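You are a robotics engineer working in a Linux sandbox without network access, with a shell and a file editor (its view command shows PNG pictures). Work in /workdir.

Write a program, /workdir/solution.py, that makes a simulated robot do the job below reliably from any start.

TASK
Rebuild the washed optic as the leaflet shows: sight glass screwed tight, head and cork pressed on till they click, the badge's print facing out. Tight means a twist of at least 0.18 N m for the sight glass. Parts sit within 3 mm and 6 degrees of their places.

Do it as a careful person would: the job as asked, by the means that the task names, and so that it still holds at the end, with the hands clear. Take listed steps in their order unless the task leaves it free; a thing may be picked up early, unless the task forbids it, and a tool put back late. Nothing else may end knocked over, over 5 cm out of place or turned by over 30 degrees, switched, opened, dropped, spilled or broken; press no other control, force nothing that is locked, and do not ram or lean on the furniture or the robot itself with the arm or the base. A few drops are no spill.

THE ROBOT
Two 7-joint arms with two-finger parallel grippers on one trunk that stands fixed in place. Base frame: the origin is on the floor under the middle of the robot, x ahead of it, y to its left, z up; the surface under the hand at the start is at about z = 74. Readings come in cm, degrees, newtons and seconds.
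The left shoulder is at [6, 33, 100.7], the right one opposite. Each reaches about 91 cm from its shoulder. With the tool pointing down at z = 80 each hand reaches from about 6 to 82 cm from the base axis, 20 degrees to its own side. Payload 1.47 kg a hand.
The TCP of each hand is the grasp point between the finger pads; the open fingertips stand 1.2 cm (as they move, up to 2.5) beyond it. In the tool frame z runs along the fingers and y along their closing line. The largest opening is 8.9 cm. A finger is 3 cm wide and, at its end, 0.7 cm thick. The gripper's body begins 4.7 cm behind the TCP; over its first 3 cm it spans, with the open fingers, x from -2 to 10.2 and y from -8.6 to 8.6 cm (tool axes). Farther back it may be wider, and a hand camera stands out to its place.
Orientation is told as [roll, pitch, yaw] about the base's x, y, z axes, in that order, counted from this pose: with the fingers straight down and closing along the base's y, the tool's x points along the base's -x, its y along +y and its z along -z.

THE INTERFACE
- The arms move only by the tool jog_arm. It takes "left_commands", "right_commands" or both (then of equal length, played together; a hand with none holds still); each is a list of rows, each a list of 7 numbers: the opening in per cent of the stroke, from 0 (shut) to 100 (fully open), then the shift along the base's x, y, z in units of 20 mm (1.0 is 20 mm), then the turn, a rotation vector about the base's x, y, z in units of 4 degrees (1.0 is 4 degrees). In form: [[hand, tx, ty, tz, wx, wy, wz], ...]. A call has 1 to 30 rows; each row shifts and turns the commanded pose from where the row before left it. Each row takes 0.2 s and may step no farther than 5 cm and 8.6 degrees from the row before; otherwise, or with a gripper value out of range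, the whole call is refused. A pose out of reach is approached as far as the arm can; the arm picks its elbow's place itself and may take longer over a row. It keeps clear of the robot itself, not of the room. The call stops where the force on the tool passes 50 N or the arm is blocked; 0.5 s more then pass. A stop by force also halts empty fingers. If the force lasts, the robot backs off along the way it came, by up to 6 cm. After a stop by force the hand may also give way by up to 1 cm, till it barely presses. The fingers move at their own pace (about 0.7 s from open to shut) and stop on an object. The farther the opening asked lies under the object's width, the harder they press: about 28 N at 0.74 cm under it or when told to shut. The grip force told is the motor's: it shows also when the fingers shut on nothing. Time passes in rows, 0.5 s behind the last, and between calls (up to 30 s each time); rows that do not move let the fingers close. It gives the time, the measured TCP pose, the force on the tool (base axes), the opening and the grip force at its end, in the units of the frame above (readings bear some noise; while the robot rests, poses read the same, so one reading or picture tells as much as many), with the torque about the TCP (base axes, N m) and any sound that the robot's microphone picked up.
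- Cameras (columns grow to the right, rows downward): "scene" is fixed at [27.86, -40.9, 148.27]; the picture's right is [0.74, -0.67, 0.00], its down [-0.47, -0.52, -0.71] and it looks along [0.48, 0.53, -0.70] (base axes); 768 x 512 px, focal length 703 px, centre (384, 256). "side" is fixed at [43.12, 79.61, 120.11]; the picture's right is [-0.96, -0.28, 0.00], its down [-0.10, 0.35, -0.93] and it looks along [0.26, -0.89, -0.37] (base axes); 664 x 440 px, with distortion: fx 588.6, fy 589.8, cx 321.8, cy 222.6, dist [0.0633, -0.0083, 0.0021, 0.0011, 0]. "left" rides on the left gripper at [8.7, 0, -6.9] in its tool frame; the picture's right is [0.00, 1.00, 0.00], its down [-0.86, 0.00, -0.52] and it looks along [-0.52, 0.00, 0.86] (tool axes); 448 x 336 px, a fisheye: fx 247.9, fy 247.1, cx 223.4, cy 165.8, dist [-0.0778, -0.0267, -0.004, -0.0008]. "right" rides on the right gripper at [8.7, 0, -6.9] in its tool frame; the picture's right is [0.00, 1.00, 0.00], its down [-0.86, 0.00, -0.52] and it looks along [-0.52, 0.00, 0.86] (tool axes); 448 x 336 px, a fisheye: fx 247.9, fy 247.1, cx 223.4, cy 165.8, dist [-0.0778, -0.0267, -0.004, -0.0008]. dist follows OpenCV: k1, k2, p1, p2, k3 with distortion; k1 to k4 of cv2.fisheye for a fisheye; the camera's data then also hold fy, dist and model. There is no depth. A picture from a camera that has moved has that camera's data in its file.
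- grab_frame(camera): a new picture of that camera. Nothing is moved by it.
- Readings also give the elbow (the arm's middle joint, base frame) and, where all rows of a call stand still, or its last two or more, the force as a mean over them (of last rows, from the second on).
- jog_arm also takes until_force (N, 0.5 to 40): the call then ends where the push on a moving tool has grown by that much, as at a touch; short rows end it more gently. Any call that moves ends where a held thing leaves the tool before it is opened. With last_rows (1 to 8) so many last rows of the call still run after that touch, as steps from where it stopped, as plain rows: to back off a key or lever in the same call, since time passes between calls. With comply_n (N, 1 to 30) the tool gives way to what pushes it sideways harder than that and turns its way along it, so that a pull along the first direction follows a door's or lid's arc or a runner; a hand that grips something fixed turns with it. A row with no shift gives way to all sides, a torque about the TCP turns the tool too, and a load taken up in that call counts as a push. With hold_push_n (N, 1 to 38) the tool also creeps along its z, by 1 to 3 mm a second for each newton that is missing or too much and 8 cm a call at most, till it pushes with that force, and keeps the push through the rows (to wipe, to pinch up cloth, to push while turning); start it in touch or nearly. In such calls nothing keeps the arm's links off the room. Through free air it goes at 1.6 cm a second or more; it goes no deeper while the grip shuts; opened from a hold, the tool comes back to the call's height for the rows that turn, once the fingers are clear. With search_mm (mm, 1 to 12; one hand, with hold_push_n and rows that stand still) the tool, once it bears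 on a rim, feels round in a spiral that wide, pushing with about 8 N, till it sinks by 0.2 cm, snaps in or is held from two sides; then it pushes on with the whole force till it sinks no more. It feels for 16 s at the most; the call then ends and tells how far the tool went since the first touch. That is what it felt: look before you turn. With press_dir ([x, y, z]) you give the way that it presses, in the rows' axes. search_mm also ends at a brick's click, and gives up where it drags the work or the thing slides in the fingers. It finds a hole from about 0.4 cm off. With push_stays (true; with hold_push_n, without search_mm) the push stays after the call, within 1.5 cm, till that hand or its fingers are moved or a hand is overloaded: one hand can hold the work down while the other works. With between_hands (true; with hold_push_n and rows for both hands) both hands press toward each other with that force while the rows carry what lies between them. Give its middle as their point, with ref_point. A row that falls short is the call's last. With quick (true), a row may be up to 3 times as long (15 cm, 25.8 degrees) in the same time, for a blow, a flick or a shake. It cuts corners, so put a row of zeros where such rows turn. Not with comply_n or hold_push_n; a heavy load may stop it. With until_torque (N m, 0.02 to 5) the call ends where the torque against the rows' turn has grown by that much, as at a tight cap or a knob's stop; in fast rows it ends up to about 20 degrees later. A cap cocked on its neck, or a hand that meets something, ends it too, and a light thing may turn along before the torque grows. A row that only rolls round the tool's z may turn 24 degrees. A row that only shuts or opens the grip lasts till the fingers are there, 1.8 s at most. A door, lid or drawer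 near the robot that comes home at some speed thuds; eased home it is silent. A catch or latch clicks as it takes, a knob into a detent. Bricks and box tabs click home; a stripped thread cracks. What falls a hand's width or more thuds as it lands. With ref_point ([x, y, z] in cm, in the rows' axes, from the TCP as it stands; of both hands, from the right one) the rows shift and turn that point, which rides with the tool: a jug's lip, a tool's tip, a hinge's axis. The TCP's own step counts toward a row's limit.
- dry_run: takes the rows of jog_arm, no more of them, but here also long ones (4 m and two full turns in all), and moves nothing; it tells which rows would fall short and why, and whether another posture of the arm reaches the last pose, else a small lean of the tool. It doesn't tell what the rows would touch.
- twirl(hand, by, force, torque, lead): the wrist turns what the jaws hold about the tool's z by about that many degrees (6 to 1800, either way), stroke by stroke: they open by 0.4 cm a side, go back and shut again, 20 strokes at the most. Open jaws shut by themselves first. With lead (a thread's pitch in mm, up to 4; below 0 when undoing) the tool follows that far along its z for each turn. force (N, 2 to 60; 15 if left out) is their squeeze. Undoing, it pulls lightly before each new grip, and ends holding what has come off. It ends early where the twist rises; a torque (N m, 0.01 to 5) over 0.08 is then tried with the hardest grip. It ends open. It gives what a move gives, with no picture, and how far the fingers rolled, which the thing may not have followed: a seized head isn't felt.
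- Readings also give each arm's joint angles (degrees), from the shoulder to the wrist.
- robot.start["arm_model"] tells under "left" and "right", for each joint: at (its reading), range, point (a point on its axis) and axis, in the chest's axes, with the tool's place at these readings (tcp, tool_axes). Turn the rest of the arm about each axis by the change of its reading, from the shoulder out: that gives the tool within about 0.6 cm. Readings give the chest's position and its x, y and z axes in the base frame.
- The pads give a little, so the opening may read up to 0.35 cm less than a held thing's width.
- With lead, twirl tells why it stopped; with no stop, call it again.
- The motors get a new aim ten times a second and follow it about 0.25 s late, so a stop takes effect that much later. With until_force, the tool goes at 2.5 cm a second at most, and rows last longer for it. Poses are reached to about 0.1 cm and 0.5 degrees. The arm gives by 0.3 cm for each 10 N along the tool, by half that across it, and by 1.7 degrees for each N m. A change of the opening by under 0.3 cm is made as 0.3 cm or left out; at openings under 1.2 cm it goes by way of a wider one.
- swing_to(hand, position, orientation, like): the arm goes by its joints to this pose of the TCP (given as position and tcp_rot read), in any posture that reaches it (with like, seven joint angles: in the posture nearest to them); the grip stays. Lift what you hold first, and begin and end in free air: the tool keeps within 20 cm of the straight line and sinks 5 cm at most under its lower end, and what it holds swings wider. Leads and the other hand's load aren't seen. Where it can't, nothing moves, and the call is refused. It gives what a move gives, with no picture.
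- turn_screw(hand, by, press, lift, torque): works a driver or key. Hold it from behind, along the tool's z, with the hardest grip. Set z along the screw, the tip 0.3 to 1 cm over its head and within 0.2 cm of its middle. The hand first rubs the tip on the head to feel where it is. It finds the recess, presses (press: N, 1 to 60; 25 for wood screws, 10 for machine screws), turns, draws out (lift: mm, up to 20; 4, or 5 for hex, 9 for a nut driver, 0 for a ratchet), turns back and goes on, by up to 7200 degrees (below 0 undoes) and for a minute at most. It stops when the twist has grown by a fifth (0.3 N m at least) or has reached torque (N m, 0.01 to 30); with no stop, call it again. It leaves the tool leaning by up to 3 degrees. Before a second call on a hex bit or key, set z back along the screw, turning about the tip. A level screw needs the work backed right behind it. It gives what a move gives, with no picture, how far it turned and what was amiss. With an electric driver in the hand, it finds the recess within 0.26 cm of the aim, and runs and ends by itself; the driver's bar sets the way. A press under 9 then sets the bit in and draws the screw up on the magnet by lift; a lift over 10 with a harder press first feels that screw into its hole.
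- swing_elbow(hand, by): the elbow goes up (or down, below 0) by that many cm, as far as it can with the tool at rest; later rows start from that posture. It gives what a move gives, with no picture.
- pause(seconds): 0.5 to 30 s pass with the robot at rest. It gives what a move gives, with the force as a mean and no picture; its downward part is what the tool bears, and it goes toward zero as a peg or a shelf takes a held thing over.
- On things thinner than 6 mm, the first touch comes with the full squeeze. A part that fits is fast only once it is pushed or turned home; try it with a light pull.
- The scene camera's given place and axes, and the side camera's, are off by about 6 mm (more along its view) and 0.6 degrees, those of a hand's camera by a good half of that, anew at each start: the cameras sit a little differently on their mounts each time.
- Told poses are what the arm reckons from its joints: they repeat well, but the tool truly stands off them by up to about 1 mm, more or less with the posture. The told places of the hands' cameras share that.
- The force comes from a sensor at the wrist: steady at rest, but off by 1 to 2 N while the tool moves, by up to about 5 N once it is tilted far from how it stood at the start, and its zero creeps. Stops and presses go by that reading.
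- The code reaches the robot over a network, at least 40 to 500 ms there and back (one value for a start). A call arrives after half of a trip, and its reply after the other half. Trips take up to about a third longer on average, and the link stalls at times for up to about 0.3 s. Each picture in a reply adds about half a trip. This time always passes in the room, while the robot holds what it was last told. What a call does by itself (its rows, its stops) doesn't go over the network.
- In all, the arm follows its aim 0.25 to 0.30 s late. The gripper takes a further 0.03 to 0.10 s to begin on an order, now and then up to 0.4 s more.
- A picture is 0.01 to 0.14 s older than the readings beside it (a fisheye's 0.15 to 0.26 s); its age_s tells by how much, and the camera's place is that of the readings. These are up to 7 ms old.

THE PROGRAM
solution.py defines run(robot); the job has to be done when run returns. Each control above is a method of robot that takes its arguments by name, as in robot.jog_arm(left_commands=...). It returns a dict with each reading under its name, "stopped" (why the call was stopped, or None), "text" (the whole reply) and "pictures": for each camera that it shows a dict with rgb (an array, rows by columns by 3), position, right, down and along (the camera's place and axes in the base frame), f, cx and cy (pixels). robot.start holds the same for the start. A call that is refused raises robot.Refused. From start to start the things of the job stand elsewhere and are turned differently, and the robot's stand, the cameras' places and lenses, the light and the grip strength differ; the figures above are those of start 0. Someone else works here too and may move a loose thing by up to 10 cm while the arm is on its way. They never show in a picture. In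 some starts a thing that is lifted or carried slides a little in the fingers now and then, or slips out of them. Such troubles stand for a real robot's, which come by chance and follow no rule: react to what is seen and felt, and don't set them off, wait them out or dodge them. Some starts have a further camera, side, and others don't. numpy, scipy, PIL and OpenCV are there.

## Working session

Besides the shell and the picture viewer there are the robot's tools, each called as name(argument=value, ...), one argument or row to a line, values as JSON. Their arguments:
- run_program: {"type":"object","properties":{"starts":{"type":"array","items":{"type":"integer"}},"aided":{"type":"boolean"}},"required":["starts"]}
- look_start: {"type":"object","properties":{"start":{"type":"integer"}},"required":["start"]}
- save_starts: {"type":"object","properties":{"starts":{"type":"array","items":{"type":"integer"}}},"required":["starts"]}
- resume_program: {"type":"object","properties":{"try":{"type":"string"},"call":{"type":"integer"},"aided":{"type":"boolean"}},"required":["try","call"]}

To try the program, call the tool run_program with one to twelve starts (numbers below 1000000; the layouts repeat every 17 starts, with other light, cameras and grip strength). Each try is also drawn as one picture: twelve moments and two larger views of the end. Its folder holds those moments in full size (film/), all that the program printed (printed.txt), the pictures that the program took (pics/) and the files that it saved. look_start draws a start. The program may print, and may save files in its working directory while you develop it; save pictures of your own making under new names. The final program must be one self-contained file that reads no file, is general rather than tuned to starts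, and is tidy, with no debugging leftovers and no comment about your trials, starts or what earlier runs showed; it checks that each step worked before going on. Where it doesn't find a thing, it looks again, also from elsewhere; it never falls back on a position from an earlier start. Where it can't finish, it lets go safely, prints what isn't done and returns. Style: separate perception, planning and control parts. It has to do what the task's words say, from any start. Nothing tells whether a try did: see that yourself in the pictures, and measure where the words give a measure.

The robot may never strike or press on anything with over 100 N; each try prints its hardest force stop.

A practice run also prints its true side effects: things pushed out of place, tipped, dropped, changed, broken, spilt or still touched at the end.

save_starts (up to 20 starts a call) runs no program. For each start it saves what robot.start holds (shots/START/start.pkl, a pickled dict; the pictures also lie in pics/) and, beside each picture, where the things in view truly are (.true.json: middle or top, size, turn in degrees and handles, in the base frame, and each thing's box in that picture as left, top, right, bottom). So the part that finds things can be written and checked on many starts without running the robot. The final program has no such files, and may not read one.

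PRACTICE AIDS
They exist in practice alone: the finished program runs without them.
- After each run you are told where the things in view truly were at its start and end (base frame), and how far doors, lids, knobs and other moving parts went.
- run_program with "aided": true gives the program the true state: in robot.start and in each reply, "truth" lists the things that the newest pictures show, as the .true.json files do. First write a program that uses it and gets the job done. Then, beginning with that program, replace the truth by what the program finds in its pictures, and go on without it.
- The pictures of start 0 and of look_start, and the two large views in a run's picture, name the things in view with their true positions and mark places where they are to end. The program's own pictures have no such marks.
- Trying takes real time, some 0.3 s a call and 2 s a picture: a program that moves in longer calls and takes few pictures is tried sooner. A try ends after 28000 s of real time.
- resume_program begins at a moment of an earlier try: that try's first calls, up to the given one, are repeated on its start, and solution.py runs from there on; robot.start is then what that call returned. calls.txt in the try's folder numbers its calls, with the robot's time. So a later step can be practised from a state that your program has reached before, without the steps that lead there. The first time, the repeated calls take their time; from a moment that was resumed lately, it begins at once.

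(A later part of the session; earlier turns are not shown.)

```bash
cd /workdir && ls && cat mk.sh && wc -l src/* && cat src/a_head.py src/f_job.py
```

```text
__pycache__
dev.py
ed.py
ex.py
ex_full.py
exlib.py
fit1.py
geo.py
lg.sh
mk.sh
pics
runs
shots
show.py
solution.py
spy.py
src
src_bak3
start0
t1.py
t2.py
t3.py
t4.py
t5.py
t6.py
t7.py
tail.py
tools.py
v
x_press.py
x_ring.py
#!/bin/bash
# mk.sh dev [extra line] | final
cd /workdir
S="src/a_head.py src/b_solids.py src/b_shapes.py src/c_view.py src/c_world.py src/d_plan.py src/e_control.py src/f_job.py"
if [ "$1" = final ]; then cat $S > solution.py; else cat $S spy.py tail.py > solution.py; echo "$2" >> solution.py; fi
python -m py_compile solution.py && wc -l solution.py
   54 src/a_head.py
  108 src/b_shapes.py
  143 src/b_solids.py
  238 src/c_view.py
  195 src/c_world.py
  252 src/d_plan.py
  135 src/e_control.py
  406 src/f_job.py
 1531 total
"""Rebuild the spirit optic on its stand as the leaflet shows.

The file has four parts: the shapes of the things, perception (pictures to
places), planning (places to poses) and control (poses to moves), and then the
job, which takes the leaflet's steps in their order and checks each of them.
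Lengths are in cm, angles in degrees and forces in newtons, in the base frame.
"""
from dataclasses import dataclass, field, replace
from itertools import combinations, product

import cv2
import numpy as np
from scipy import ndimage
from scipy.spatial import cKDTree
from scipy.spatial.transform import Rotation

UP = np.array([0.0, 0.0, 1.0])


class Trouble(Exception):
    """The job cannot be carried on."""


class Mishap(Trouble):
    """A step went amiss and may be begun again."""


def heading(degrees):
    """The level unit vector that points this way."""
    return np.array([np.cos(np.radians(degrees)), np.sin(np.radians(degrees)), 0.0])


def bearing(vector):
    return np.degrees(np.arctan2(vector[1], vector[0]))


def turned(rotation_vector):
    return Rotation.from_rotvec(rotation_vector, degrees=True).as_matrix()


def at_height(point, z):
    return np.array([point[0], point[1], z])


def level_distance(a, b):
    return float(np.hypot(a[0] - b[0], a[1] - b[1]))


def tilt_of(axis):
    """The level rotation vector that takes the vertical to this upward axis."""
    across = np.cross(UP, axis)
    size = np.linalg.norm(across)
    return across / max(size, 1e-9) * np.degrees(np.arctan2(size, axis[2]))



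# --------------------------------------------------------------------------
# The job
# --------------------------------------------------------------------------

ATTEMPTS = 8
SURVEY_TURNS = (0.0, 45.0)
HOVER = 7.0           # above a grasp, where the part is measured
TIGHT = 0.28          # N m: above the 0.18 asked for
THREAD_PITCH = 1.5    # mm
HARDEST_PUSH = 38.0


class Job:
    """The builder arm fits every part; the other arm helps to look and to bring what is out of its reach."""

    def __init__(self, robot):
        self.arms = [Arm(robot, side) for side in ("left", "right")]
        self.builder = self.arms[0]
        self.at_work = None
        self.scene = Scene()
        self.last_views = []
        self.held = self.hold = None

    # Getting about

    def call(self, arm):
        """Bring this arm to the bar, after parking the other."""
        if arm is not self.at_work:
            self.park()
            arm.move(arm.reach.ready())
            self.at_work = arm
        return arm

    def park(self):
        if self.at_work:
            self.leave_bar()
            self.at_work.move(self.at_work.reach.parking())
            self.at_work = None

    def leave_bar(self):
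        arm = self.at_work
        if self.scene.tray and arm.position[2] < arm.reach.ready().position[2] - 3.0:
            self.travel(arm.reach.ready())
        arm.move(arm.reach.ready())

    def travel(self, goal):
        """Take the hand at work over all things to the goal, and make sure that its load is still there."""
        below = self.hold.position[2] if self.held else TIP
        self.at_work.travel(goal, self.scene.top(but=self.held) + below + 2.0)
        self.check_hold()

    def check_hold(self):
        if self.held and not self.at_work.holds(self.held):
            raise Mishap(f"the {self.held.name} is not in the fingers")

    def look_about(self, point, turns):
        arm, views = self.at_work, []
        for turn in turns:
            self.travel(viewpoint(arm.reach, point, turn, arm.opening, self.scene.obstacles()))
            views.append(arm.look())
        return views

    def survey(self, turn):
        """Pictures of the whole bar from both hands, the builder's last."""
        views = []
        for arm in sorted(self.arms, key=lambda arm: arm is self.builder):
            self.call(arm)
            self.leave_bar()
            arm.opening = STROKE
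            for pose in arm.reach.lookouts(turn):
                arm.move(pose)
                views.append(arm.look())
        return views

    # Learning the scene

    def prepare(self):
        scene = self.scene
        for arm in reversed(self.arms):
            arm.unfold()
        far = []
        for turn in SURVEY_TURNS:
            far += self.survey(turn)
            scene.stand = scene.stand or scene.find_fixture(far, STAND, 0.6)
            scene.tray = scene.stand and scene.find_fixture(far, FULL_TRAY, 0.5)
            if scene.tray:
                break
        else:
            raise Trouble("the stand or the tray is not to be seen")
        for arm in self.arms:
            arm.reach.mind_lamps(scene.stand)
        self.builder = max(self.arms, key=lambda arm: min(
            arm.reach.spare(Pose(body.position + 12.0 * UP)) for body in (scene.stand, scene.tray)))
        self.call(self.builder)
        of_stand = self.measure_stand(far)
        of_tray = self.look_about(scene.tray.to_base([2.5, -2.5, 14.0]), (0.0, 90.0, 180.0))
        scene.read_tray(of_tray)
        scene.find_standing(far, (GLASS, HEAD, CORK))
        scene.map_clutter(far + of_stand + of_tray)

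    def measure_stand(self, far):
        """Measure the stand and the cameras' mounts by pictures from all round and a touch on its rim."""
        scene, arm = self.scene, self.builder
        for _ in range(3):
            close = self.look_about(scene.stand.position + 15.0 * UP, (0.0, 90.0, 180.0, 270.0))
            views = close + [view for view in far if view.lens is arm.lens]
            scene.centre_stand(close)
            scene.calibrate(views, (2.0, 2.0, 5.0))
            if min(likeness([view], scene.stand) for view in close) > 0.6:
                break
        else:
            raise Trouble("the stand does not look as it should")
        arm.opening = 3.6
        rim = scene.seen_level(close[0]) + RIM
        self.travel(arm.reach.upright(at_height(scene.stand.position, rim + TIP + 2.0)))
        if not arm.feel(-4.0 * UP):
            raise Trouble("the stand's rim is not felt")
        scene.set_level(arm.position[2] - TIP - RIM, close[0])
        arm.shift(3.0 * UP)
        arm.opening = STROKE
        scene.calibrate([view for view in far if view.lens is not arm.lens], (0.0, 0.0, 0.0))
        return close

    def seek(self, part):
        """Look all over the bar for a part whose place is not known."""
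        scene = self.scene
        wanted = [other for other in (GLASS, HEAD, CORK) if other not in scene.fitted and other is not part]
        for turn in SURVEY_TURNS:
            if part in scene.find_standing(self.survey(turn) + self.last_views, wanted + [part]):
                return
        raise Trouble(f"the {part.name} is not to be seen")

    # Taking and putting down

    def fetch(self, part):
        """End with the part in the builder's hand; its fingers straight down, unless the part is from the tray."""
        if part not in self.scene.loose:
            self.seek(part)
        if part is RING:
            return self.take_ring()
        above = Pose(self.scene.loose[part].position + (part.hold + 5.0) * UP)
        if not part.nest and not self.builder.reach.allows(above, spare=1.0):
            self.take(max(self.arms, key=lambda arm: arm.reach.spare(above)), part)
            self.put_down()
        self.take(self.builder, part)
        if not part.nest and np.any(self.hold.tilt):
            self.put_down()
            self.take(self.builder, part)

    def note(self, part, body, within):
        """Note where a part was seen; to be measured well, it had to be about where it was."""
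        last = self.scene.loose.pop(part)
        if body is None:
            raise Mishap(f"the {part.name} is not where it was")
        self.scene.loose[part] = body
        if level_distance(body.position, last.position) > within:
            raise Mishap(f"the {part.name} has been moved")

    def measure(self, part):
        """Look at an upright part from two sides."""
        scene, last = self.scene, self.scene.loose[part]
        height = min(last.position[2] + part.hold + HOVER, self.at_work.reach.under_lamps)
        views = self.last_views = self.look_about(at_height(last.position, height), (90.0, 0.0))
        self.note(part, scene.spot(views, part, 2.0) or scene.spot(views[-1:], part, 12.0), within=1.0)

    def take(self, arm, part):
        """Measure an upright part from close by, grip it and lift it."""
        scene = self.scene
        self.call(arm).opening = part.gap
        if not scene.at_seat(part):
            self.measure(part)
        body = scene.loose[part]
        grasp = clearest(grasps(arm.reach, part, body), part.gap, scene.obstacles(but=part))
        self.travel(arm.reach.within_reach(grasp.raised(5.0), spare=0.7))
        arm.move(grasp.raised(4.0), step=0.25, tolerance=0.12)
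        if arm.feel(grasp.position - arm.position, step=0.5, force=4.0):
            raise Mishap(f"something is in the way to the {part.name}")
        arm.grip(part.squeeze)
        self.held, self.hold = part, hold_of(grasp.at(arm.position), body)
        self.check_hold()
        if arm.feel(1.0 * UP, step=0.3, force=10.0) and arm.holds(part):
            raise Mishap(f"the {part.name} does not come up")
        arm.rise(4.0)
        self.check_hold()

    def take_ring(self):
        """Measure how the ring lies, and take it by its outside with the very ends of the fingers."""
        scene, arm = self.scene, self.call(self.builder)
        arm.opening = STROKE
        last = scene.loose[RING].position
        views = self.look_about(at_height(last, scene.level + 14.0), (0.0, 90.0, 180.0))
        ring = scene.spot_ring(views, 3.0) or scene.spot_ring(views, 10.0)
        self.note(RING, ring, within=4.0)
        grasp = clearest(ring_grasps(arm.reach, ring), RING.gap, scene.obstacles(but=RING))
        back = -grasp.matrix[:, 2]
        arm.opening = RING.gap
        self.travel(arm.reach.within_reach(grasp.at(grasp.position + 4.0 * back), spare=0.7))
        arm.move(grasp.at(grasp.position + 1.0 * back), step=0.5, tolerance=0.12)
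        if arm.feel(grasp.position - arm.position):
            arm.shift(0.12 * back)
        self.held, self.hold = RING, Pose(RING.hold * UP)
        for _ in range(3):
            arm.grip(RING.squeeze + 1.0)
            arm.opening = RING.squeeze
            arm.shift(0.3 * back, step=0.1)
            if arm.width < POST_RADIUS + 1.0:
                break
            arm.grip(RING.gap)  # the fingers have caught the post under it
        self.check_hold()
        arm.shift(1.0 * back, step=0.15)
        arm.shift(3.0 * back)
        self.check_hold()

    def put_down(self):
        """Stand the held part on a free place that the builder reaches."""
        scene, arm, part = self.scene, self.at_work, self.held
        place = free_place((arm.reach, self.builder.reach), scene.obstacles(but=part), scene.level)
        self.travel(carrying(self.hold, place + 1.5 * UP, arm.reach.upright(place).yaw))
        arm.feel(-2.5 * UP)
        scene.loose[part] = Body(part.shape, place)
        self.let_go()

    def let_go(self):
        if self.held:
            self.at_work.grip(self.held.gap)
            self.held = None
        self.at_work.rise(4.0)

    # Fitting

    def over_seat(self, above):
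        """Carry the held part to where its foot is this far above the mouth of its seat; give that pose."""
        reach, seat = self.builder.reach, self.scene.seat(self.held)
        foot = at_height(seat.position, self.scene.level + self.held.mouth + above)
        pose = carrying(self.hold, foot, reach.unwound(foot, seat.yaw) if self.held is BADGE else reach.upright(foot).yaw)
        self.travel(pose.raised(0.5))
        self.builder.shift(pose.position - self.builder.position, step=0.12)
        return pose

    def sunk(self):
        """How far the held part's foot is below the mouth of its seat."""
        return self.scene.level + self.held.mouth + self.hold.position[2] - self.builder.position[2]

    def thread_in(self, play, depth, taps, funnel=0.0):
        """Lower the held part by this depth into an opening with so much play; tap about until it goes in."""
        arm, pose = self.builder, self.over_seat(1.2)
        aim, foot = Aim(pose.yaw, play, funnel), pose.position - self.hold.position[2] * UP
        for _ in range(taps):
            offset = aim.best()
            arm.shift(at_height(pose.position + offset - arm.position, -0.4), step=0.1)
            arm.feel((self.sunk() - depth - 0.4) * UP, step=0.12, force=2.0)
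            self.check_hold()
            if self.sunk() > 0.55 * depth:
                return True
            aim.blocked(offset, arm.pose.to_base(pose.to_tool(foot)) - foot)
            self.hold = self.hold.raised(max(0.0, -self.sunk()))  # it may have slid down in the fingers
            arm.shift((0.8 + self.sunk()) * UP)
        return False

    def touch_top(self, part, opening):
        """Feel down onto a part on the stand with the fingers this far apart; give how proud it stands."""
        arm, top = self.builder, self.scene.seat(part).corners()[:, 2].max()
        arm.move(arm.reach.upright(at_height(self.scene.stand.position, top + TIP + 1.8)))
        arm.grip(opening)
        arm.feel(-2.6 * UP)
        return arm.position[2] - fingertip(opening) - top

    def press_home(self, part, straddle):
        """Press a held part till it clicks; if it slides in the fingers, go on with their ends on its top."""
        clicked = self.builder.press(HARDEST_PUSH)
        self.let_go()
        for _ in range(3):
            if clicked and self.touch_top(HEAD, 0.0) < 0.15:
                self.builder.shift(2.0 * UP)
                return
            self.builder.shift(1.0 * UP)
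            self.touch_top(part, straddle)
            self.builder.press(HARDEST_PUSH)
            clicked = True
        raise Trouble(f"the {part.name} does not click home")

    def fit_ring(self):
        """The fingers come to rest on the cup's rim; the ring springs round and drops into the recess."""
        self.over_seat(1.0)
        self.builder.feel(-2.0 * UP)
        self.builder.grip(RING.gap - 0.4)
        self.held = None
        self.builder.shift(4.0 * UP)

    def fit_spindle(self):
        if not self.thread_in(play=(0.1, 0.1), depth=3.2, taps=30, funnel=0.8):
            raise Trouble("the spindle does not go into its hole")
        self.let_go()

    def fit_spring(self):
        if not self.thread_in(play=(0.1, 0.1), depth=3.9, taps=30):
            raise Trouble("the spring does not go over the spindle")
        self.let_go()

    def fit_glass(self):
        arm = self.builder
        self.over_seat(1.2)
        arm.feel(-2.0 * UP)
        self.check_hold()
        tight = any(arm.twirl(1400.0, TIGHT, THREAD_PITCH) for _ in range(4))
        self.let_go()
        if not tight or self.touch_top(GLASS, 2.9) > 0.25:
            raise Trouble("the sight glass does not screw home")
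        arm.shift(2.0 * UP)

    def fit_head(self):
        self.over_seat(1.2)
        self.builder.feel(-2.2 * UP)
        self.check_hold()
        self.press_home(HEAD, straddle=0.0)

    def fit_cork(self):
        if not self.thread_in(play=(0.04, 0.04), depth=0.85, taps=14, funnel=1.1):
            self.builder.feel(-2.0 * UP)
            self.builder.search(0.4)
            self.check_hold()
            if self.sunk() < 0.9:
                raise Trouble("the cork does not go over the stem")
        self.press_home(CORK, straddle=1.4)

    def fit_badge(self):
        if not self.thread_in(play=(0.045, 0.09), depth=1.2, taps=60):
            raise Trouble("the badge does not go into its slot")
        self.builder.shift(-0.4 * UP, step=0.1)
        self.builder.shift(0.3 * UP)
        self.let_go()

    def seen_seated(self, part):
        """Look at the part's seat, from other sides too if need be."""
        scene, arm = self.scene, self.call(self.builder)
        seat = scene.seat(part)
        height = max(scene.top(), seat.corners()[:, 2].max()) + TIP + 2.0
        arm.opening = STROKE
        for turn in (0.0, 35.0, 70.0):
            views = self.look_about(at_height(scene.stand.position, height), (turn,))
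            if likeness(views, seat, scene.fixtures(), "grey") > part.seated_like:
                return True
        return False

    def after_mishap(self, part):
        """Open the hand. A part that has slipped out is sought below it, and first in its seat."""
        scene, arm = self.scene, self.at_work
        if not self.held:
            return arm.rise(4.0)
        below = at_height(arm.position, scene.level)
        self.let_go()
        if level_distance(below, scene.loose[part].position) > 3.0:
            scene.loose[part] = Body(part.shape, below)
        if level_distance(below, scene.seat(part).position) < 3.0 and self.seen_seated(part):
            scene.loose[part] = scene.seat(part)

    def fit(self, part, step):
        """One step of the leaflet, begun again if the part is moved or slips."""
        scene = self.scene
        for _ in range(ATTEMPTS):
            try:
                self.fetch(part)
                step()
                done = self.seen_seated(part)
                scene.loose[part] = Body(part.shape, at_height(scene.seat(part).position, scene.level))
            except Mishap as mishap:
                print(f"Once more: {mishap}.")
                self.after_mishap(part)
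                done = part.nest and scene.at_seat(part)  # the parts from the tray only have to lie there
            if done:
                del scene.loose[part]
                return scene.fitted.append(part)
        raise Trouble(f"the {part.name} could not be fitted")

    def build(self):
        self.prepare()
        steps = (self.fit_ring, self.fit_spindle, self.fit_spring, self.fit_glass,
                 self.fit_head, self.fit_cork, self.fit_badge)
        for part, step in zip(PARTS, steps):
            self.fit(part, step)

    def withdraw(self):
        """Set down what is still in the hand, and get clear."""
        try:
            if self.held:
                self.at_work.rise(4.0)
                self.put_down()
        except Mishap:
            self.let_go()
        self.park()


def run(robot):
    job = Job(robot)
    try:
        job.build()
        print("The optic is rebuilt.")
    except (Trouble, robot.Refused) as trouble:
        missing = ", ".join(part.name for part in PARTS if part not in job.scene.fitted)
        print(f"Stopped: {trouble}. Not fitted: {missing}.")
    try:
        job.withdraw()
    except (Trouble, robot.Refused) as trouble:
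        print(f"The hand is not clear: {trouble}.")
```

```bash
cd /workdir && cat src/b_solids.py src/b_shapes.py src/c_view.py
```

```text
# --------------------------------------------------------------------------
# Shapes
# --------------------------------------------------------------------------

@dataclass(frozen=True)
class Cone:
    """An upright cylinder or cut cone, with a bore if one is given."""
    radii: tuple
    heights: tuple
    side: str
    top: str
    bore: float = 0.0
    at: tuple = (0.0, 0.0)
    inside: str = "hole"

    @property
    def bounds(self):
        reach = max(self.radii)
        return (np.array([self.at[0] - reach, self.at[1] - reach, self.heights[0]]),
                np.array([self.at[0] + reach, self.at[1] + reach, self.heights[1]]))

    def shifted(self, x, y, z):
        return replace(self, at=(self.at[0] + x, self.at[1] + y), heights=tuple(np.add(self.heights, z)))

    def hits(self, origin, rays):
        """For each face: how far the rays go to it, which of them meet it, and its paint."""
        x, y, z = origin - [*self.at, 0.0]
        u, v, w = rays.T
        low, high = self.heights
        slope = (self.radii[1] - self.radii[0]) / (high - low)
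        walls = [(self.radii[0] + slope * (z - low), slope, -1.0, self.side)]
        if self.bore:
            walls.append((self.bore, 0.0, 1.0, self.inside))
        for radius, slope, sign, paint in walls:
            a = u * u + v * v - (slope * w) ** 2
            b = x * u + y * v - radius * slope * w
            far = (sign * np.sqrt(b * b - a * (x * x + y * y - radius * radius)) - b) / a
            yield far, (z + far * w > low) & (z + far * w < high), paint
        for radius, height in zip(self.radii, self.heights):
            far = (height - z) / w
            out = np.hypot(x + far * u, y + far * v)
            yield far, (out < radius) & (out >= self.bore), self.top


@dataclass(frozen=True)
class Box:
    x: tuple
    y: tuple
    heights: tuple
    side: str
    top: str

    @property
    def bounds(self):
        return np.sort([self.x, self.y, self.heights]).T

    def shifted(self, x, y, z):
        return replace(self, x=tuple(np.add(self.x, x)), y=tuple(np.add(self.y, y)),
                       heights=tuple(np.add(self.heights, z)))

    def hits(self, origin, rays):
        first, second = ((corner - origin)[:, None] / rays.T for corner in self.bounds)
        enter = np.minimum(first, second)
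        far = enter.max(axis=0)
        met = far < np.maximum(first, second).min(axis=0)
        yield far, met & (enter[2] < far), self.side
        yield far, met & (enter[2] == far), self.top


def rod(radius, low, high, side, top=None, **more):
    return Cone((radius, radius), (low, high), side, top or side, **more)


@dataclass(frozen=True)
class Body:
    """A shape (a tuple of solids) at a place."""
    shape: tuple
    position: np.ndarray
    matrix: np.ndarray = field(default_factory=lambda: np.eye(3))

    @property
    def axis(self):
        return self.matrix[:, 2]

    @property
    def yaw(self):
        return bearing(self.matrix[:, 0])

    @property
    def lean(self):
        return np.linalg.norm(tilt_of(self.axis))

    def to_base(self, points):
        return self.position + np.asarray(points) @ self.matrix.T

    def to_own(self, points):
        return (np.asarray(points) - self.position) @ self.matrix

    def moved(self, shift=(0.0, 0.0, 0.0), turn=(0.0, 0.0, 0.0)):
        return Body(self.shape, self.position + shift, turned(turn) @ self.matrix)

    def corners(self):
        return self.to_base([corner for solid in self.shape
                             for corner in product(*zip(*solid.bounds))])

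    def skin(self, cell=0.5):
        """Points on the top of each solid, about one cell apart."""
        points = []
        for solid in self.shape:
            low, high = solid.bounds
            spans = (np.linspace(a, b, int((b - a) / cell) + 2) for a, b in zip(low[:2], high[:2]))
            top = np.array(list(product(*spans, [high[2]])))
            if isinstance(solid, Cone):
                top = top[np.linalg.norm(top[:, :2] - solid.at, axis=1) < max(solid.radii) + 0.15]
            points.extend(top)
        return self.to_base(points)

    def distance(self, points):
        """How far the nearest of these points is from the boxes around the solids; below 0 inside."""
        points = self.to_own(points)
        nearest = np.inf
        for low, high in (solid.bounds for solid in self.shape):
            out = np.maximum(low - points, points - high)
            gaps = np.linalg.norm(out.clip(min=0.0), axis=1) + out.max(axis=1).clip(max=0.0)
            nearest = gaps.min(initial=nearest)
        return nearest

    def cast(self, origin, rays):
        """How far each ray goes to this body (inf for a miss) and the paint that it meets."""
        origin, rays = self.to_own(origin), rays @ self.matrix
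        depth, paints = np.full(len(rays), np.inf), np.zeros(len(rays), int)
        for solid in self.shape:
            low, high = solid.bounds
            middle = (low + high) / 2 - origin
            limit = middle @ middle - np.sum((high - low) ** 2) / 4
            near = np.flatnonzero(rays @ middle > (np.sqrt(limit) if limit > 0 else -np.inf))
            with np.errstate(invalid="ignore", divide="ignore"):
                for far, met, paint in solid.hits(origin, rays[near]):
                    met &= (far > 0) & (far < depth[near])
                    depth[near[met]], paints[near[met]] = far[met], PAINT_NUMBER[paint]
        return depth, paints



# Colours as shares of the red, green and blue of the bare bar top.
PAINTS = {
    "bar": (1.0, 1.0, 1.0), "hole": (0.05, 0.05, 0.05), "finger": (0.2, 0.2, 0.22),
    "board": (1.0, 0.93, 0.85), "board side": (0.54, 0.42, 0.26), "shaded board": (0.8, 0.74, 0.68),
    "green": (0.35, 0.47, 0.59), "green side": (0.16, 0.2, 0.17),
    "grey": (0.33, 0.38, 0.51), "grey side": (0.24, 0.22, 0.18),
    "steel": (0.95, 1.12, 1.5), "steel side": (0.55, 0.55, 0.55), "coil": (0.62, 0.7, 0.88),
    "white": (1.03, 1.25, 1.68), "white side": (0.72, 0.74, 0.84),
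    "red": (0.85, 0.39, 0.43), "red side": (0.42, 0.15, 0.09),
    "cork": (1.19, 1.12, 1.0), "cork side": (0.75, 0.62, 0.43), "bore": (0.36, 0.27, 0.13),
    "veiled": (0.52, 0.52, 0.6), "pane": (0.82, 0.85, 0.92), "dimmed": (0.74, 0.74, 0.78),
    "shaded grey": (0.24, 0.26, 0.32), "print": (0.6, 0.57, 0.33),
}
PAINT_NUMBER = {name: number for number, name in enumerate(PAINTS)}
COLOURS = np.array(list(PAINTS.values()), np.float32)

# The stand, about the axis of its cup, with the badge's slot towards -x.
RIM, FLOOR, SLOT_X, SLOT_TOP, SLOT_FLOOR = 8.5, 7.5, -4.62, 7.2, 6.0
STAND = (
    Box((-4.0, 6.5), (-5.0, 5.0), (0.0, 0.65), "green side", "green"),
    *(rod(0.33, 0.65, 0.8, "steel", at=at) for at in product((-3.05, 5.5), (-4.02, 4.02))),
    Box((4.3, 5.4), (-1.0, 1.0), (0.65, 7.0), "green side", "green"),
    Box((2.2, 4.3), (-1.0, 1.0), (6.0, 7.0), "green side", "green"),
    rod(2.4, 6.0, FLOOR, "grey side", "grey", bore=0.43),
    rod(0.6, 6.0, 6.2, "hole"),
    rod(2.4, FLOOR, RIM, "grey side", "grey", bore=1.91),
    Box((-4.05, -2.2), (-0.56, 0.56), (5.6, 6.1), "grey side", "grey"),
    Box((-5.2, -4.05), (-2.25, 2.25), (5.6, SLOT_TOP), "grey side", "grey"),
    Box((SLOT_X - 0.21, SLOT_X + 0.21), (-1.9, 1.9), (SLOT_TOP, SLOT_TOP + 0.01), "hole", "hole"),
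)

# The tray, about the post that the ring lies on.
TRAY_TOP, POST_TOP, POST_RADIUS = 2.2, 3.0, 1.53
TRAY = (
    Box((-2.82, 8.36), (-8.33, 2.83), (0.0, TRAY_TOP), "board side", "board"),
    rod(POST_RADIUS, TRAY_TOP, POST_TOP, "board side", "board"),
    *(rod(0.3, TRAY_TOP, TRAY_TOP + 0.15, "steel", at=at) for at in ((-2.2, 2.1), (7.65, -7.7))),
)

# The parts, each about the middle of its foot. The badge's print faces -x.
RING_SHAPE = (rod(1.8, 0.0, 0.5, "red side", "red", bore=1.35, inside="red side"),)
SPINDLE_SHAPE = (rod(0.3, 0.0, 7.6, "steel side", "steel"), rod(0.8, 3.2, 3.7, "white side", "white"))
SPRING_SHAPE = (rod(0.6, 0.0, 3.0, "coil"),)
GLASS_SHAPE = (rod(1.58, 0.0, 0.01, "dimmed"),
               rod(1.78, 0.0, 0.55, "grey side", bore=1.58, inside="grey side"),
               rod(2.0, 0.55, 1.27, "grey side", "veiled", bore=1.58, inside="grey side"),
               rod(1.8, 4.19, 4.2, "pane", bore=1.52, inside="pane"))
HEAD_SHAPE = (rod(2.17, 0.0, 1.1, "grey side"), Cone((2.17, 1.65), (1.1, 1.5), "shaded grey", "grey"),
              Cone((1.65, 0.57), (1.5, 1.85), "grey", "grey"), rod(0.57, 1.85, 4.37, "steel side", "steel"))
CORK_SHAPE = (Cone((1.1, 0.94), (0.0, 2.4), "cork side", "cork", bore=0.6, inside="bore"),)
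BADGE_SHAPE = (Box((-0.15, -0.14), (-1.8, 1.8), (0.0, 3.4), "print", "grey side"),
               Box((-0.14, 0.15), (-1.8, 1.8), (0.0, 3.4), "grey side", "grey side"))

TASTER_RADIUS, TASTER_HEIGHT = 2.45, 7.0


@dataclass(frozen=True)
class Part:
    name: str
    shape: tuple
    seat: tuple         # of its foot on the stand
    mouth: float        # how high on the stand its foot first meets what it goes into
    hold: float         # how high above its foot the TCP takes it
    gap: float          # the opening that clears it
    squeeze: float      # the opening asked to hold it
    width: float        # the opening read while it is held
    loose_like: float   # the least likeness in a close picture where it is loose
    seated_like: float  # and where it is seated
    nest: tuple = None  # of its foot on the tray, if it is kept there


RING = Part("sealing ring", RING_SHAPE, seat=(0.0, 0.0, FLOOR + 0.05), mouth=RIM, nest=(0.0, 0.0, POST_TOP),
            hold=2.5, gap=4.6, squeeze=1.6, width=1.9, loose_like=0.62, seated_like=0.6)
SPINDLE = Part("valve spindle", SPINDLE_SHAPE, seat=(0.0, 0.0, 4.3), mouth=FLOOR, nest=(5.8, -5.8, 0.5),
               hold=8.1, gap=2.5, squeeze=0.0, width=0.6, loose_like=0.5, seated_like=0.45)
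SPRING = Part("spring", SPRING_SHAPE, seat=(0.0, 0.0, 8.0), mouth=11.9, nest=(0.0, -5.8, TRAY_TOP),
              hold=4.0, gap=2.5, squeeze=0.6, width=1.2, loose_like=0.3, seated_like=0.23)
GLASS = Part("sight glass", GLASS_SHAPE, seat=(0.0, 0.0, 8.0), mouth=RIM,
             hold=4.6, gap=5.5, squeeze=2.8, width=3.55, loose_like=0.38, seated_like=0.15)
HEAD = Part("head", HEAD_SHAPE, seat=(0.0, 0.0, 11.5), mouth=12.2,
            hold=4.7, gap=3.0, squeeze=0.0, width=1.15, loose_like=0.42, seated_like=0.33)
CORK = Part("cork", CORK_SHAPE, seat=(0.0, 0.0, 13.2), mouth=15.9,
            hold=3.4, gap=3.6, squeeze=1.0, width=2.0, loose_like=0.6, seated_like=0.2)
BADGE = Part("badge", BADGE_SHAPE, seat=(SLOT_X, 0.0, SLOT_FLOOR), mouth=SLOT_TOP, nest=(5.8, -0.2, 0.5),
             hold=4.5, gap=5.0, squeeze=2.8, width=3.6, loose_like=0.55, seated_like=0.4)
PARTS = (RING, SPINDLE, SPRING, GLASS, HEAD, CORK, BADGE)
FULL_TRAY = TRAY + tuple(solid.shifted(*part.nest) for part in (SPINDLE, SPRING, BADGE) for solid in part.shape)

STROKE = 8.9
CAMERA = Box((2.0, 10.4), (-2.5, 2.5), (-12.0, -4.7), "finger", "finger")


def fingertip(width):
    """How far the fingertips stand beyond the TCP at this opening."""
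    return float(np.interp(width, (0.0, 2.0, 4.0, 6.0, 7.5, STROKE), (2.46, 2.52, 2.42, 2.12, 1.75, 1.23)))


def gripper(width):
    """The fingers, their links and the gripper's body, in the tool frame."""
    tip, half = fingertip(width), width / 2
    fingers = ((1.5, 0.0, 0.7, 0.0, 2.3), (1.6, 0.1, 1.6, 2.3, 4.2), (1.8, 0.1, 3.7, 4.2, 7.2))
    return (*(Box((-wide, wide), (sign * (half + inner), sign * (half + outer)),
                  (tip - back, tip - front), "finger", "finger")
              for wide, inner, outer, front, back in fingers for sign in (-1, 1)),
            Box((-2.0, 2.0), (-max(6.0, half + 4.2), max(6.0, half + 4.2)), (-7.7, -4.7), "finger", "finger"),
            Box((-4.0, 4.0), (-6.0, 6.0), (-22.0, -7.7), "finger", "finger"))

# --------------------------------------------------------------------------
# Perception
# --------------------------------------------------------------------------

BLUR = 1.1  # of the hand cameras, in pixels


def smooth(image, sigma):
    return cv2.GaussianBlur(image, (0, 0), sigma, borderType=cv2.BORDER_REPLICATE)


def tones_of(colours):
    """Colours on a scale on which shadows and glints count for little."""
    tones = np.log(colours + np.float32(0.1))
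    return tones - np.float32(0.65) * tones.mean(axis=-1, keepdims=True)


class Lens:
    """A hand's fisheye camera, and how far it sits off its told place (cm and degrees)."""

    def __init__(self, picture):
        self.focal = np.array([picture["f"], picture["fy"]])
        self.centre = np.array([picture["cx"], picture["cy"]])
        self.terms = np.append(np.asarray(picture["dist"])[::-1], 1.0)
        self.mount = np.zeros(6)
        height, width = picture["rgb"].shape[:2]
        pixels = np.stack(np.meshgrid(np.arange(width), np.arange(height)), axis=-1)
        jitter = np.random.default_rng(0).uniform(0.0, 0.5, pixels.shape)
        self.rays = self.rays_of(pixels)
        self.samples = np.stack([self.rays_of(pixels + jitter - 0.5), self.rays_of(pixels + jitter)], axis=2)
        self.lit = self.rays[..., 2] > np.cos(np.radians(54.0))

    def bent(self, angle):
        return angle * np.polyval(self.terms, angle * angle)

    def rays_of(self, pixels):
        flat = (pixels - self.centre) / self.focal
        radius = np.maximum(np.linalg.norm(flat, axis=-1, keepdims=True), 1e-9)
        angles = np.linspace(0.0, 1.25, 500)
        angle = np.interp(radius, self.bent(angles), angles)
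        return np.concatenate([flat / radius * np.sin(angle), np.cos(angle)], axis=-1)

    def pixels_of(self, points):
        radius = np.maximum(np.linalg.norm(points[..., :2], axis=-1, keepdims=True), 1e-9)
        angle = np.minimum(np.arctan2(radius, points[..., 2:]), 1.25)
        return self.centre + self.focal * points[..., :2] / radius * self.bent(angle)


class View:
    """A picture of a hand camera, in colours relative to the bar top."""

    def __init__(self, picture, lens, pose, width):
        self.lens, self.pose = lens, pose
        self.told_place = np.array(picture["position"], float)
        self.told_axes = np.array([picture["right"], picture["down"], picture["along"]]).T
        self.hand = Body(gripper(width), pose.position, pose.matrix)
        place, axes = self.frame()
        coarse = lens.rays[::2, ::2]
        hidden = np.isfinite(self.hand.cast(place, coarse.reshape(-1, 3) @ axes.T)[0])
        hidden = cv2.resize(hidden.reshape(coarse.shape[:2]).astype(np.uint8), lens.lit.shape[::-1])
        hidden[-34:] = 1
        self.open = lens.lit & (hidden == 0)
        self.clear = ndimage.binary_erosion(self.open, iterations=8)
        rgb = np.asarray(picture["rgb"], np.float32)
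        warmth = rgb[..., 0] + rgb[..., 1] - 2 * rgb[..., 2]
        wood = self.clear & (warmth > np.median(warmth[self.clear]))
        self.image = rgb / np.median(rgb[wood], axis=0)
        self.tones = tones_of(self.image)

    def frame(self, mount=None):
        mount = self.lens.mount if mount is None else mount
        return self.told_place + self.told_axes @ mount[:3], self.told_axes @ turned(mount[3:])

    def project(self, points, mount=None):
        place, axes = self.frame(mount)
        return self.lens.pixels_of((points - place) @ axes)

    def sample(self, layer, points):
        """What this layer of the picture holds at these points; 0 where they are not in clear view."""
        pixels = np.moveaxis(self.project(points), -1, 0)[::-1]
        return ndimage.map_coordinates(np.float32(layer * self.clear), pixels, order=1)

    def shows(self, points):
        return self.sample(1.0, points) > 0.5

    def bare(self):
        """Where the picture shows the bar top itself."""
        red, green, blue = np.moveaxis(np.log(smooth(self.image, 1.0) + 0.02), -1, 0)
        wood = (np.abs(blue - red) < 0.22) & (np.abs(green - red) < 0.1) & (green > np.log(0.5))
        return ndimage.binary_erosion(wood, iterations=2)

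    def lines(self):
        """How much each pixel is part of a thin dark line."""
        brightness = np.log(self.image + np.float32(0.1)).mean(axis=2)
        return np.clip(10.0 * cv2.morphologyEx(brightness, cv2.MORPH_BLACKHAT, np.ones((5, 5))), 0.0, 1.0)


class Sketch:
    """What a body would look like in a view, within a window of the picture around it."""

    def __init__(self, view, body, hiders=(), ground="bar", mount=None):
        self.view = view
        place, axes = view.frame(mount)
        outline = view.project(body.corners(), mount)
        size = view.open.shape[::-1]
        left, top = np.clip(outline.min(axis=0).astype(int) - 7, 0, np.subtract(size, 2))
        right, bottom = np.clip(outline.max(axis=0).astype(int) + 8, [left + 2, top + 2], size)
        self.window = np.s_[top:bottom, left:right]
        samples = view.lens.samples[self.window]
        depth, paints = body.cast(place, samples.reshape(-1, 3) @ axes.T)
        paints = np.where(np.isfinite(depth), paints, -1).reshape(samples.shape[:3])
        used = np.unique(paints)
        self.cover = np.stack([(paints == paint).mean(axis=2, dtype=np.float32) for paint in used])
        self.colours = COLOURS[np.where(used < 0, PAINT_NUMBER[ground], used)]
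        depth = np.minimum(depth, 1e3).reshape(paints.shape).min(axis=2).astype(np.float32)
        self.near = cv2.erode(depth, cv2.getStructuringElement(cv2.MORPH_ELLIPSE, (9, 9))) < 1e3
        depth = np.minimum(cv2.erode(depth, np.ones((5, 5))), np.where(
            depth < 1e3, depth, cv2.erode(depth, np.ones((9, 9)))))
        rays = view.lens.rays[self.window] @ axes.T
        self.points = body.to_own(place + rays * depth[..., None])
        self.valid = view.open[self.window].copy()
        for hider in hiders:
            self.valid[self.near] &= hider.cast(place, rays[self.near])[0] > depth[self.near]
        self.valid = ndimage.binary_erosion(self.valid, border_value=1)

    def template(self):
        return tones_of(smooth(np.einsum("khw,kc->hwc", self.cover, self.colours), BLUR))

    def likeness(self):
        """How well the picture shows this body here: 1 at best, about 0 for anything else."""
        used = self.near & self.valid
        if used.sum() < max(20, 0.3 * self.near.sum()):
            return np.nan
        drawn, seen = (tones[used] - tones[used].mean()
                       for tones in (self.template(), self.view.tones[self.window]))
        return float(2 * np.sum(drawn * seen) / (np.sum(drawn ** 2) + np.sum(seen ** 2)))

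    def likeness_map(self, reach):
        """The likeness for every shift of the body by up to this many pixels."""
        rows, columns = self.window
        around = np.s_[rows.start:rows.stop + 2 * reach, columns.start:columns.stop + 2 * reach]
        seen = np.pad(self.view.tones, ((reach, reach), (reach, reach), (0, 0)), mode="edge")[around]
        used = np.repeat((self.near & self.valid)[..., None], 3, axis=2).astype(np.float32)
        drawn = self.template()
        drawn = (drawn - np.sum(drawn * used) / used.sum()) * used
        total = lambda image, kernel: cv2.matchTemplate(image, kernel, cv2.TM_CCORR)
        spread = total(seen * seen, used) - total(seen, used) ** 2 / used.sum()
        return 2 * total(seen, drawn) / (spread + np.sum(drawn ** 2) + 1e-6)

    def misfit(self, blur):
        """Near the body: its points, the drawing's gradient and what the picture has more."""
        image = self.view.image[self.window]
        image = smooth(image, blur) if blur else image
        cover = np.stack([smooth(layer, np.hypot(BLUR, blur)) for layer in self.cover])[..., None]
        colours = self.colours[:, None, None, :] * np.ones_like(cover)
        valid = self.valid[..., None].astype(np.float32)
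        for width in (41, 17, 11, 11):
            rest = np.concatenate([image - np.sum(cover * colours, axis=0), np.ones_like(valid)], axis=2)
            for share, colour in zip(cover, colours):
                local = cv2.blur(cv2.blur(rest * share * valid, (width, width)), (5, 5))
                colour += local[..., :3] / (local[..., 3:] + 0.01)
        drawn = np.sum(cover * colours, axis=0)
        gradient = np.stack([np.sum(np.gradient(cover, axis=axis) * colours, axis=0) for axis in (2, 1)], axis=-1)
        scale = 1.0 / (0.2 + drawn.mean(axis=2, keepdims=True).clip(0.0))
        used = self.near & self.valid
        return self.points[used], (gradient * scale[..., None])[used], ((image - drawn) * scale)[used]


def refine(views, build, spread, hiders=(), ground="bar", blurs=(2.5, 1.2, 0.0)):
    """Find the values, near zero by about spread, for which build(values) fits the views best.

    build gives the body and the camera's mount, or None for the mount as it is known.
    """
    spread = np.asarray(spread, float)
    values = np.zeros(len(spread))
    for blur in blurs:
        for _ in range(5):
            normal, pull = np.diag(spread ** -2), -values * spread ** -2
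            body, mount = build(values)
            nudged = [build(values + nudge) for nudge in np.diag(0.01 * spread)]
            flows = []
            for view in views:
                sketch = Sketch(view, body, hiders, ground, mount)
                if not np.any(sketch.near & sketch.valid):
                    continue
                points, gradient, rest = sketch.misfit(blur)
                pixels = view.project(body.to_base(points), mount)
                flow = np.stack([view.project(other.to_base(points), its_mount) - pixels
                                 for other, its_mount in nudged], axis=-1) / (0.01 * spread)
                slopes = -gradient @ flow
                weights = 12.0 / (1.0 + np.mean(rest ** 2, axis=1) / 0.12 ** 2)
                normal += np.einsum("p,pck,pcl->kl", weights, slopes, slopes, optimize=True)
                pull += np.einsum("p,pck,pc->k", weights, slopes, rest, optimize=True)
                flows.append(flow)
            step = 1.3 * np.linalg.solve(normal, pull)
            travel = max([np.sqrt(np.mean((flow @ step) ** 2)) for flow in flows], default=0.0)
            values = values + step * min(1.0, (1.0 + blur) / max(travel, 1e-9))
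            if travel < 0.04 + 0.1 * blur:
                break
    return values


def likeness(views, body, hiders=(), ground="bar"):
    """The body's mean likeness in the views that show it, or 0."""
    scores = np.array([Sketch(view, body, hiders, ground).likeness() for view in views])
    return float(np.nanmean(scores)) if np.isfinite(scores).any() else 0.0


def scan(views, body, half, hiders=(), ground="bar", tile=6.0):
    """The best level shifts of a body, by up to half in x and y, as (likeness, body), best first."""
    cell = 0.15
    count = int(round(min(tile, 2 * min(half)) / cell))
    tiles = np.ceil(2 * np.asarray(half) / cell / count - 0.01).astype(int)
    shifts = np.stack(np.meshgrid(*((np.arange(n * count) - (n * count - 1) / 2) * cell for n in tiles),
                                  [0.0], indexing="ij"), axis=-1)[:, :, 0]
    middle = body.corners().mean(axis=0)
    scores = np.full((len(views), *shifts.shape[:2]), np.nan, np.float32)
    for view, score in zip(views, scores):
        shown = view.shows(middle + shifts)
        for i, j in product(*map(range, tiles)):
            part = np.s_[i * count:(i + 1) * count, j * count:(j + 1) * count]
            if shown[part].mean() < 0.1:
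                continue
            options = shifts[part][shown[part]]
            anchor = options[np.argmin(np.linalg.norm(options - options.mean(axis=0), axis=1))]
            sketch = Sketch(view, body.moved(anchor), hiders, ground)
            if np.isnan(sketch.likeness()):
                continue
            flow = view.project(middle + options) - view.project(middle + anchor)
            reach = int(np.abs(flow).max()) + 2
            score[part][shown[part]] = ndimage.map_coordinates(
                sketch.likeness_map(reach), flow.T[::-1] + reach, order=1)
    mean = np.nansum(scores, axis=0) / (np.isfinite(scores).sum(axis=0) + 0.25 * (len(views) > 1) + 1e-6)
    peaks = np.argwhere((mean == ndimage.maximum_filter(mean, size=11)) & (mean > 0.05))
    found = [(float(mean[i, j]), body.moved(shifts[i, j])) for i, j in peaks]
    return sorted(found, key=lambda pair: -pair[0])
```

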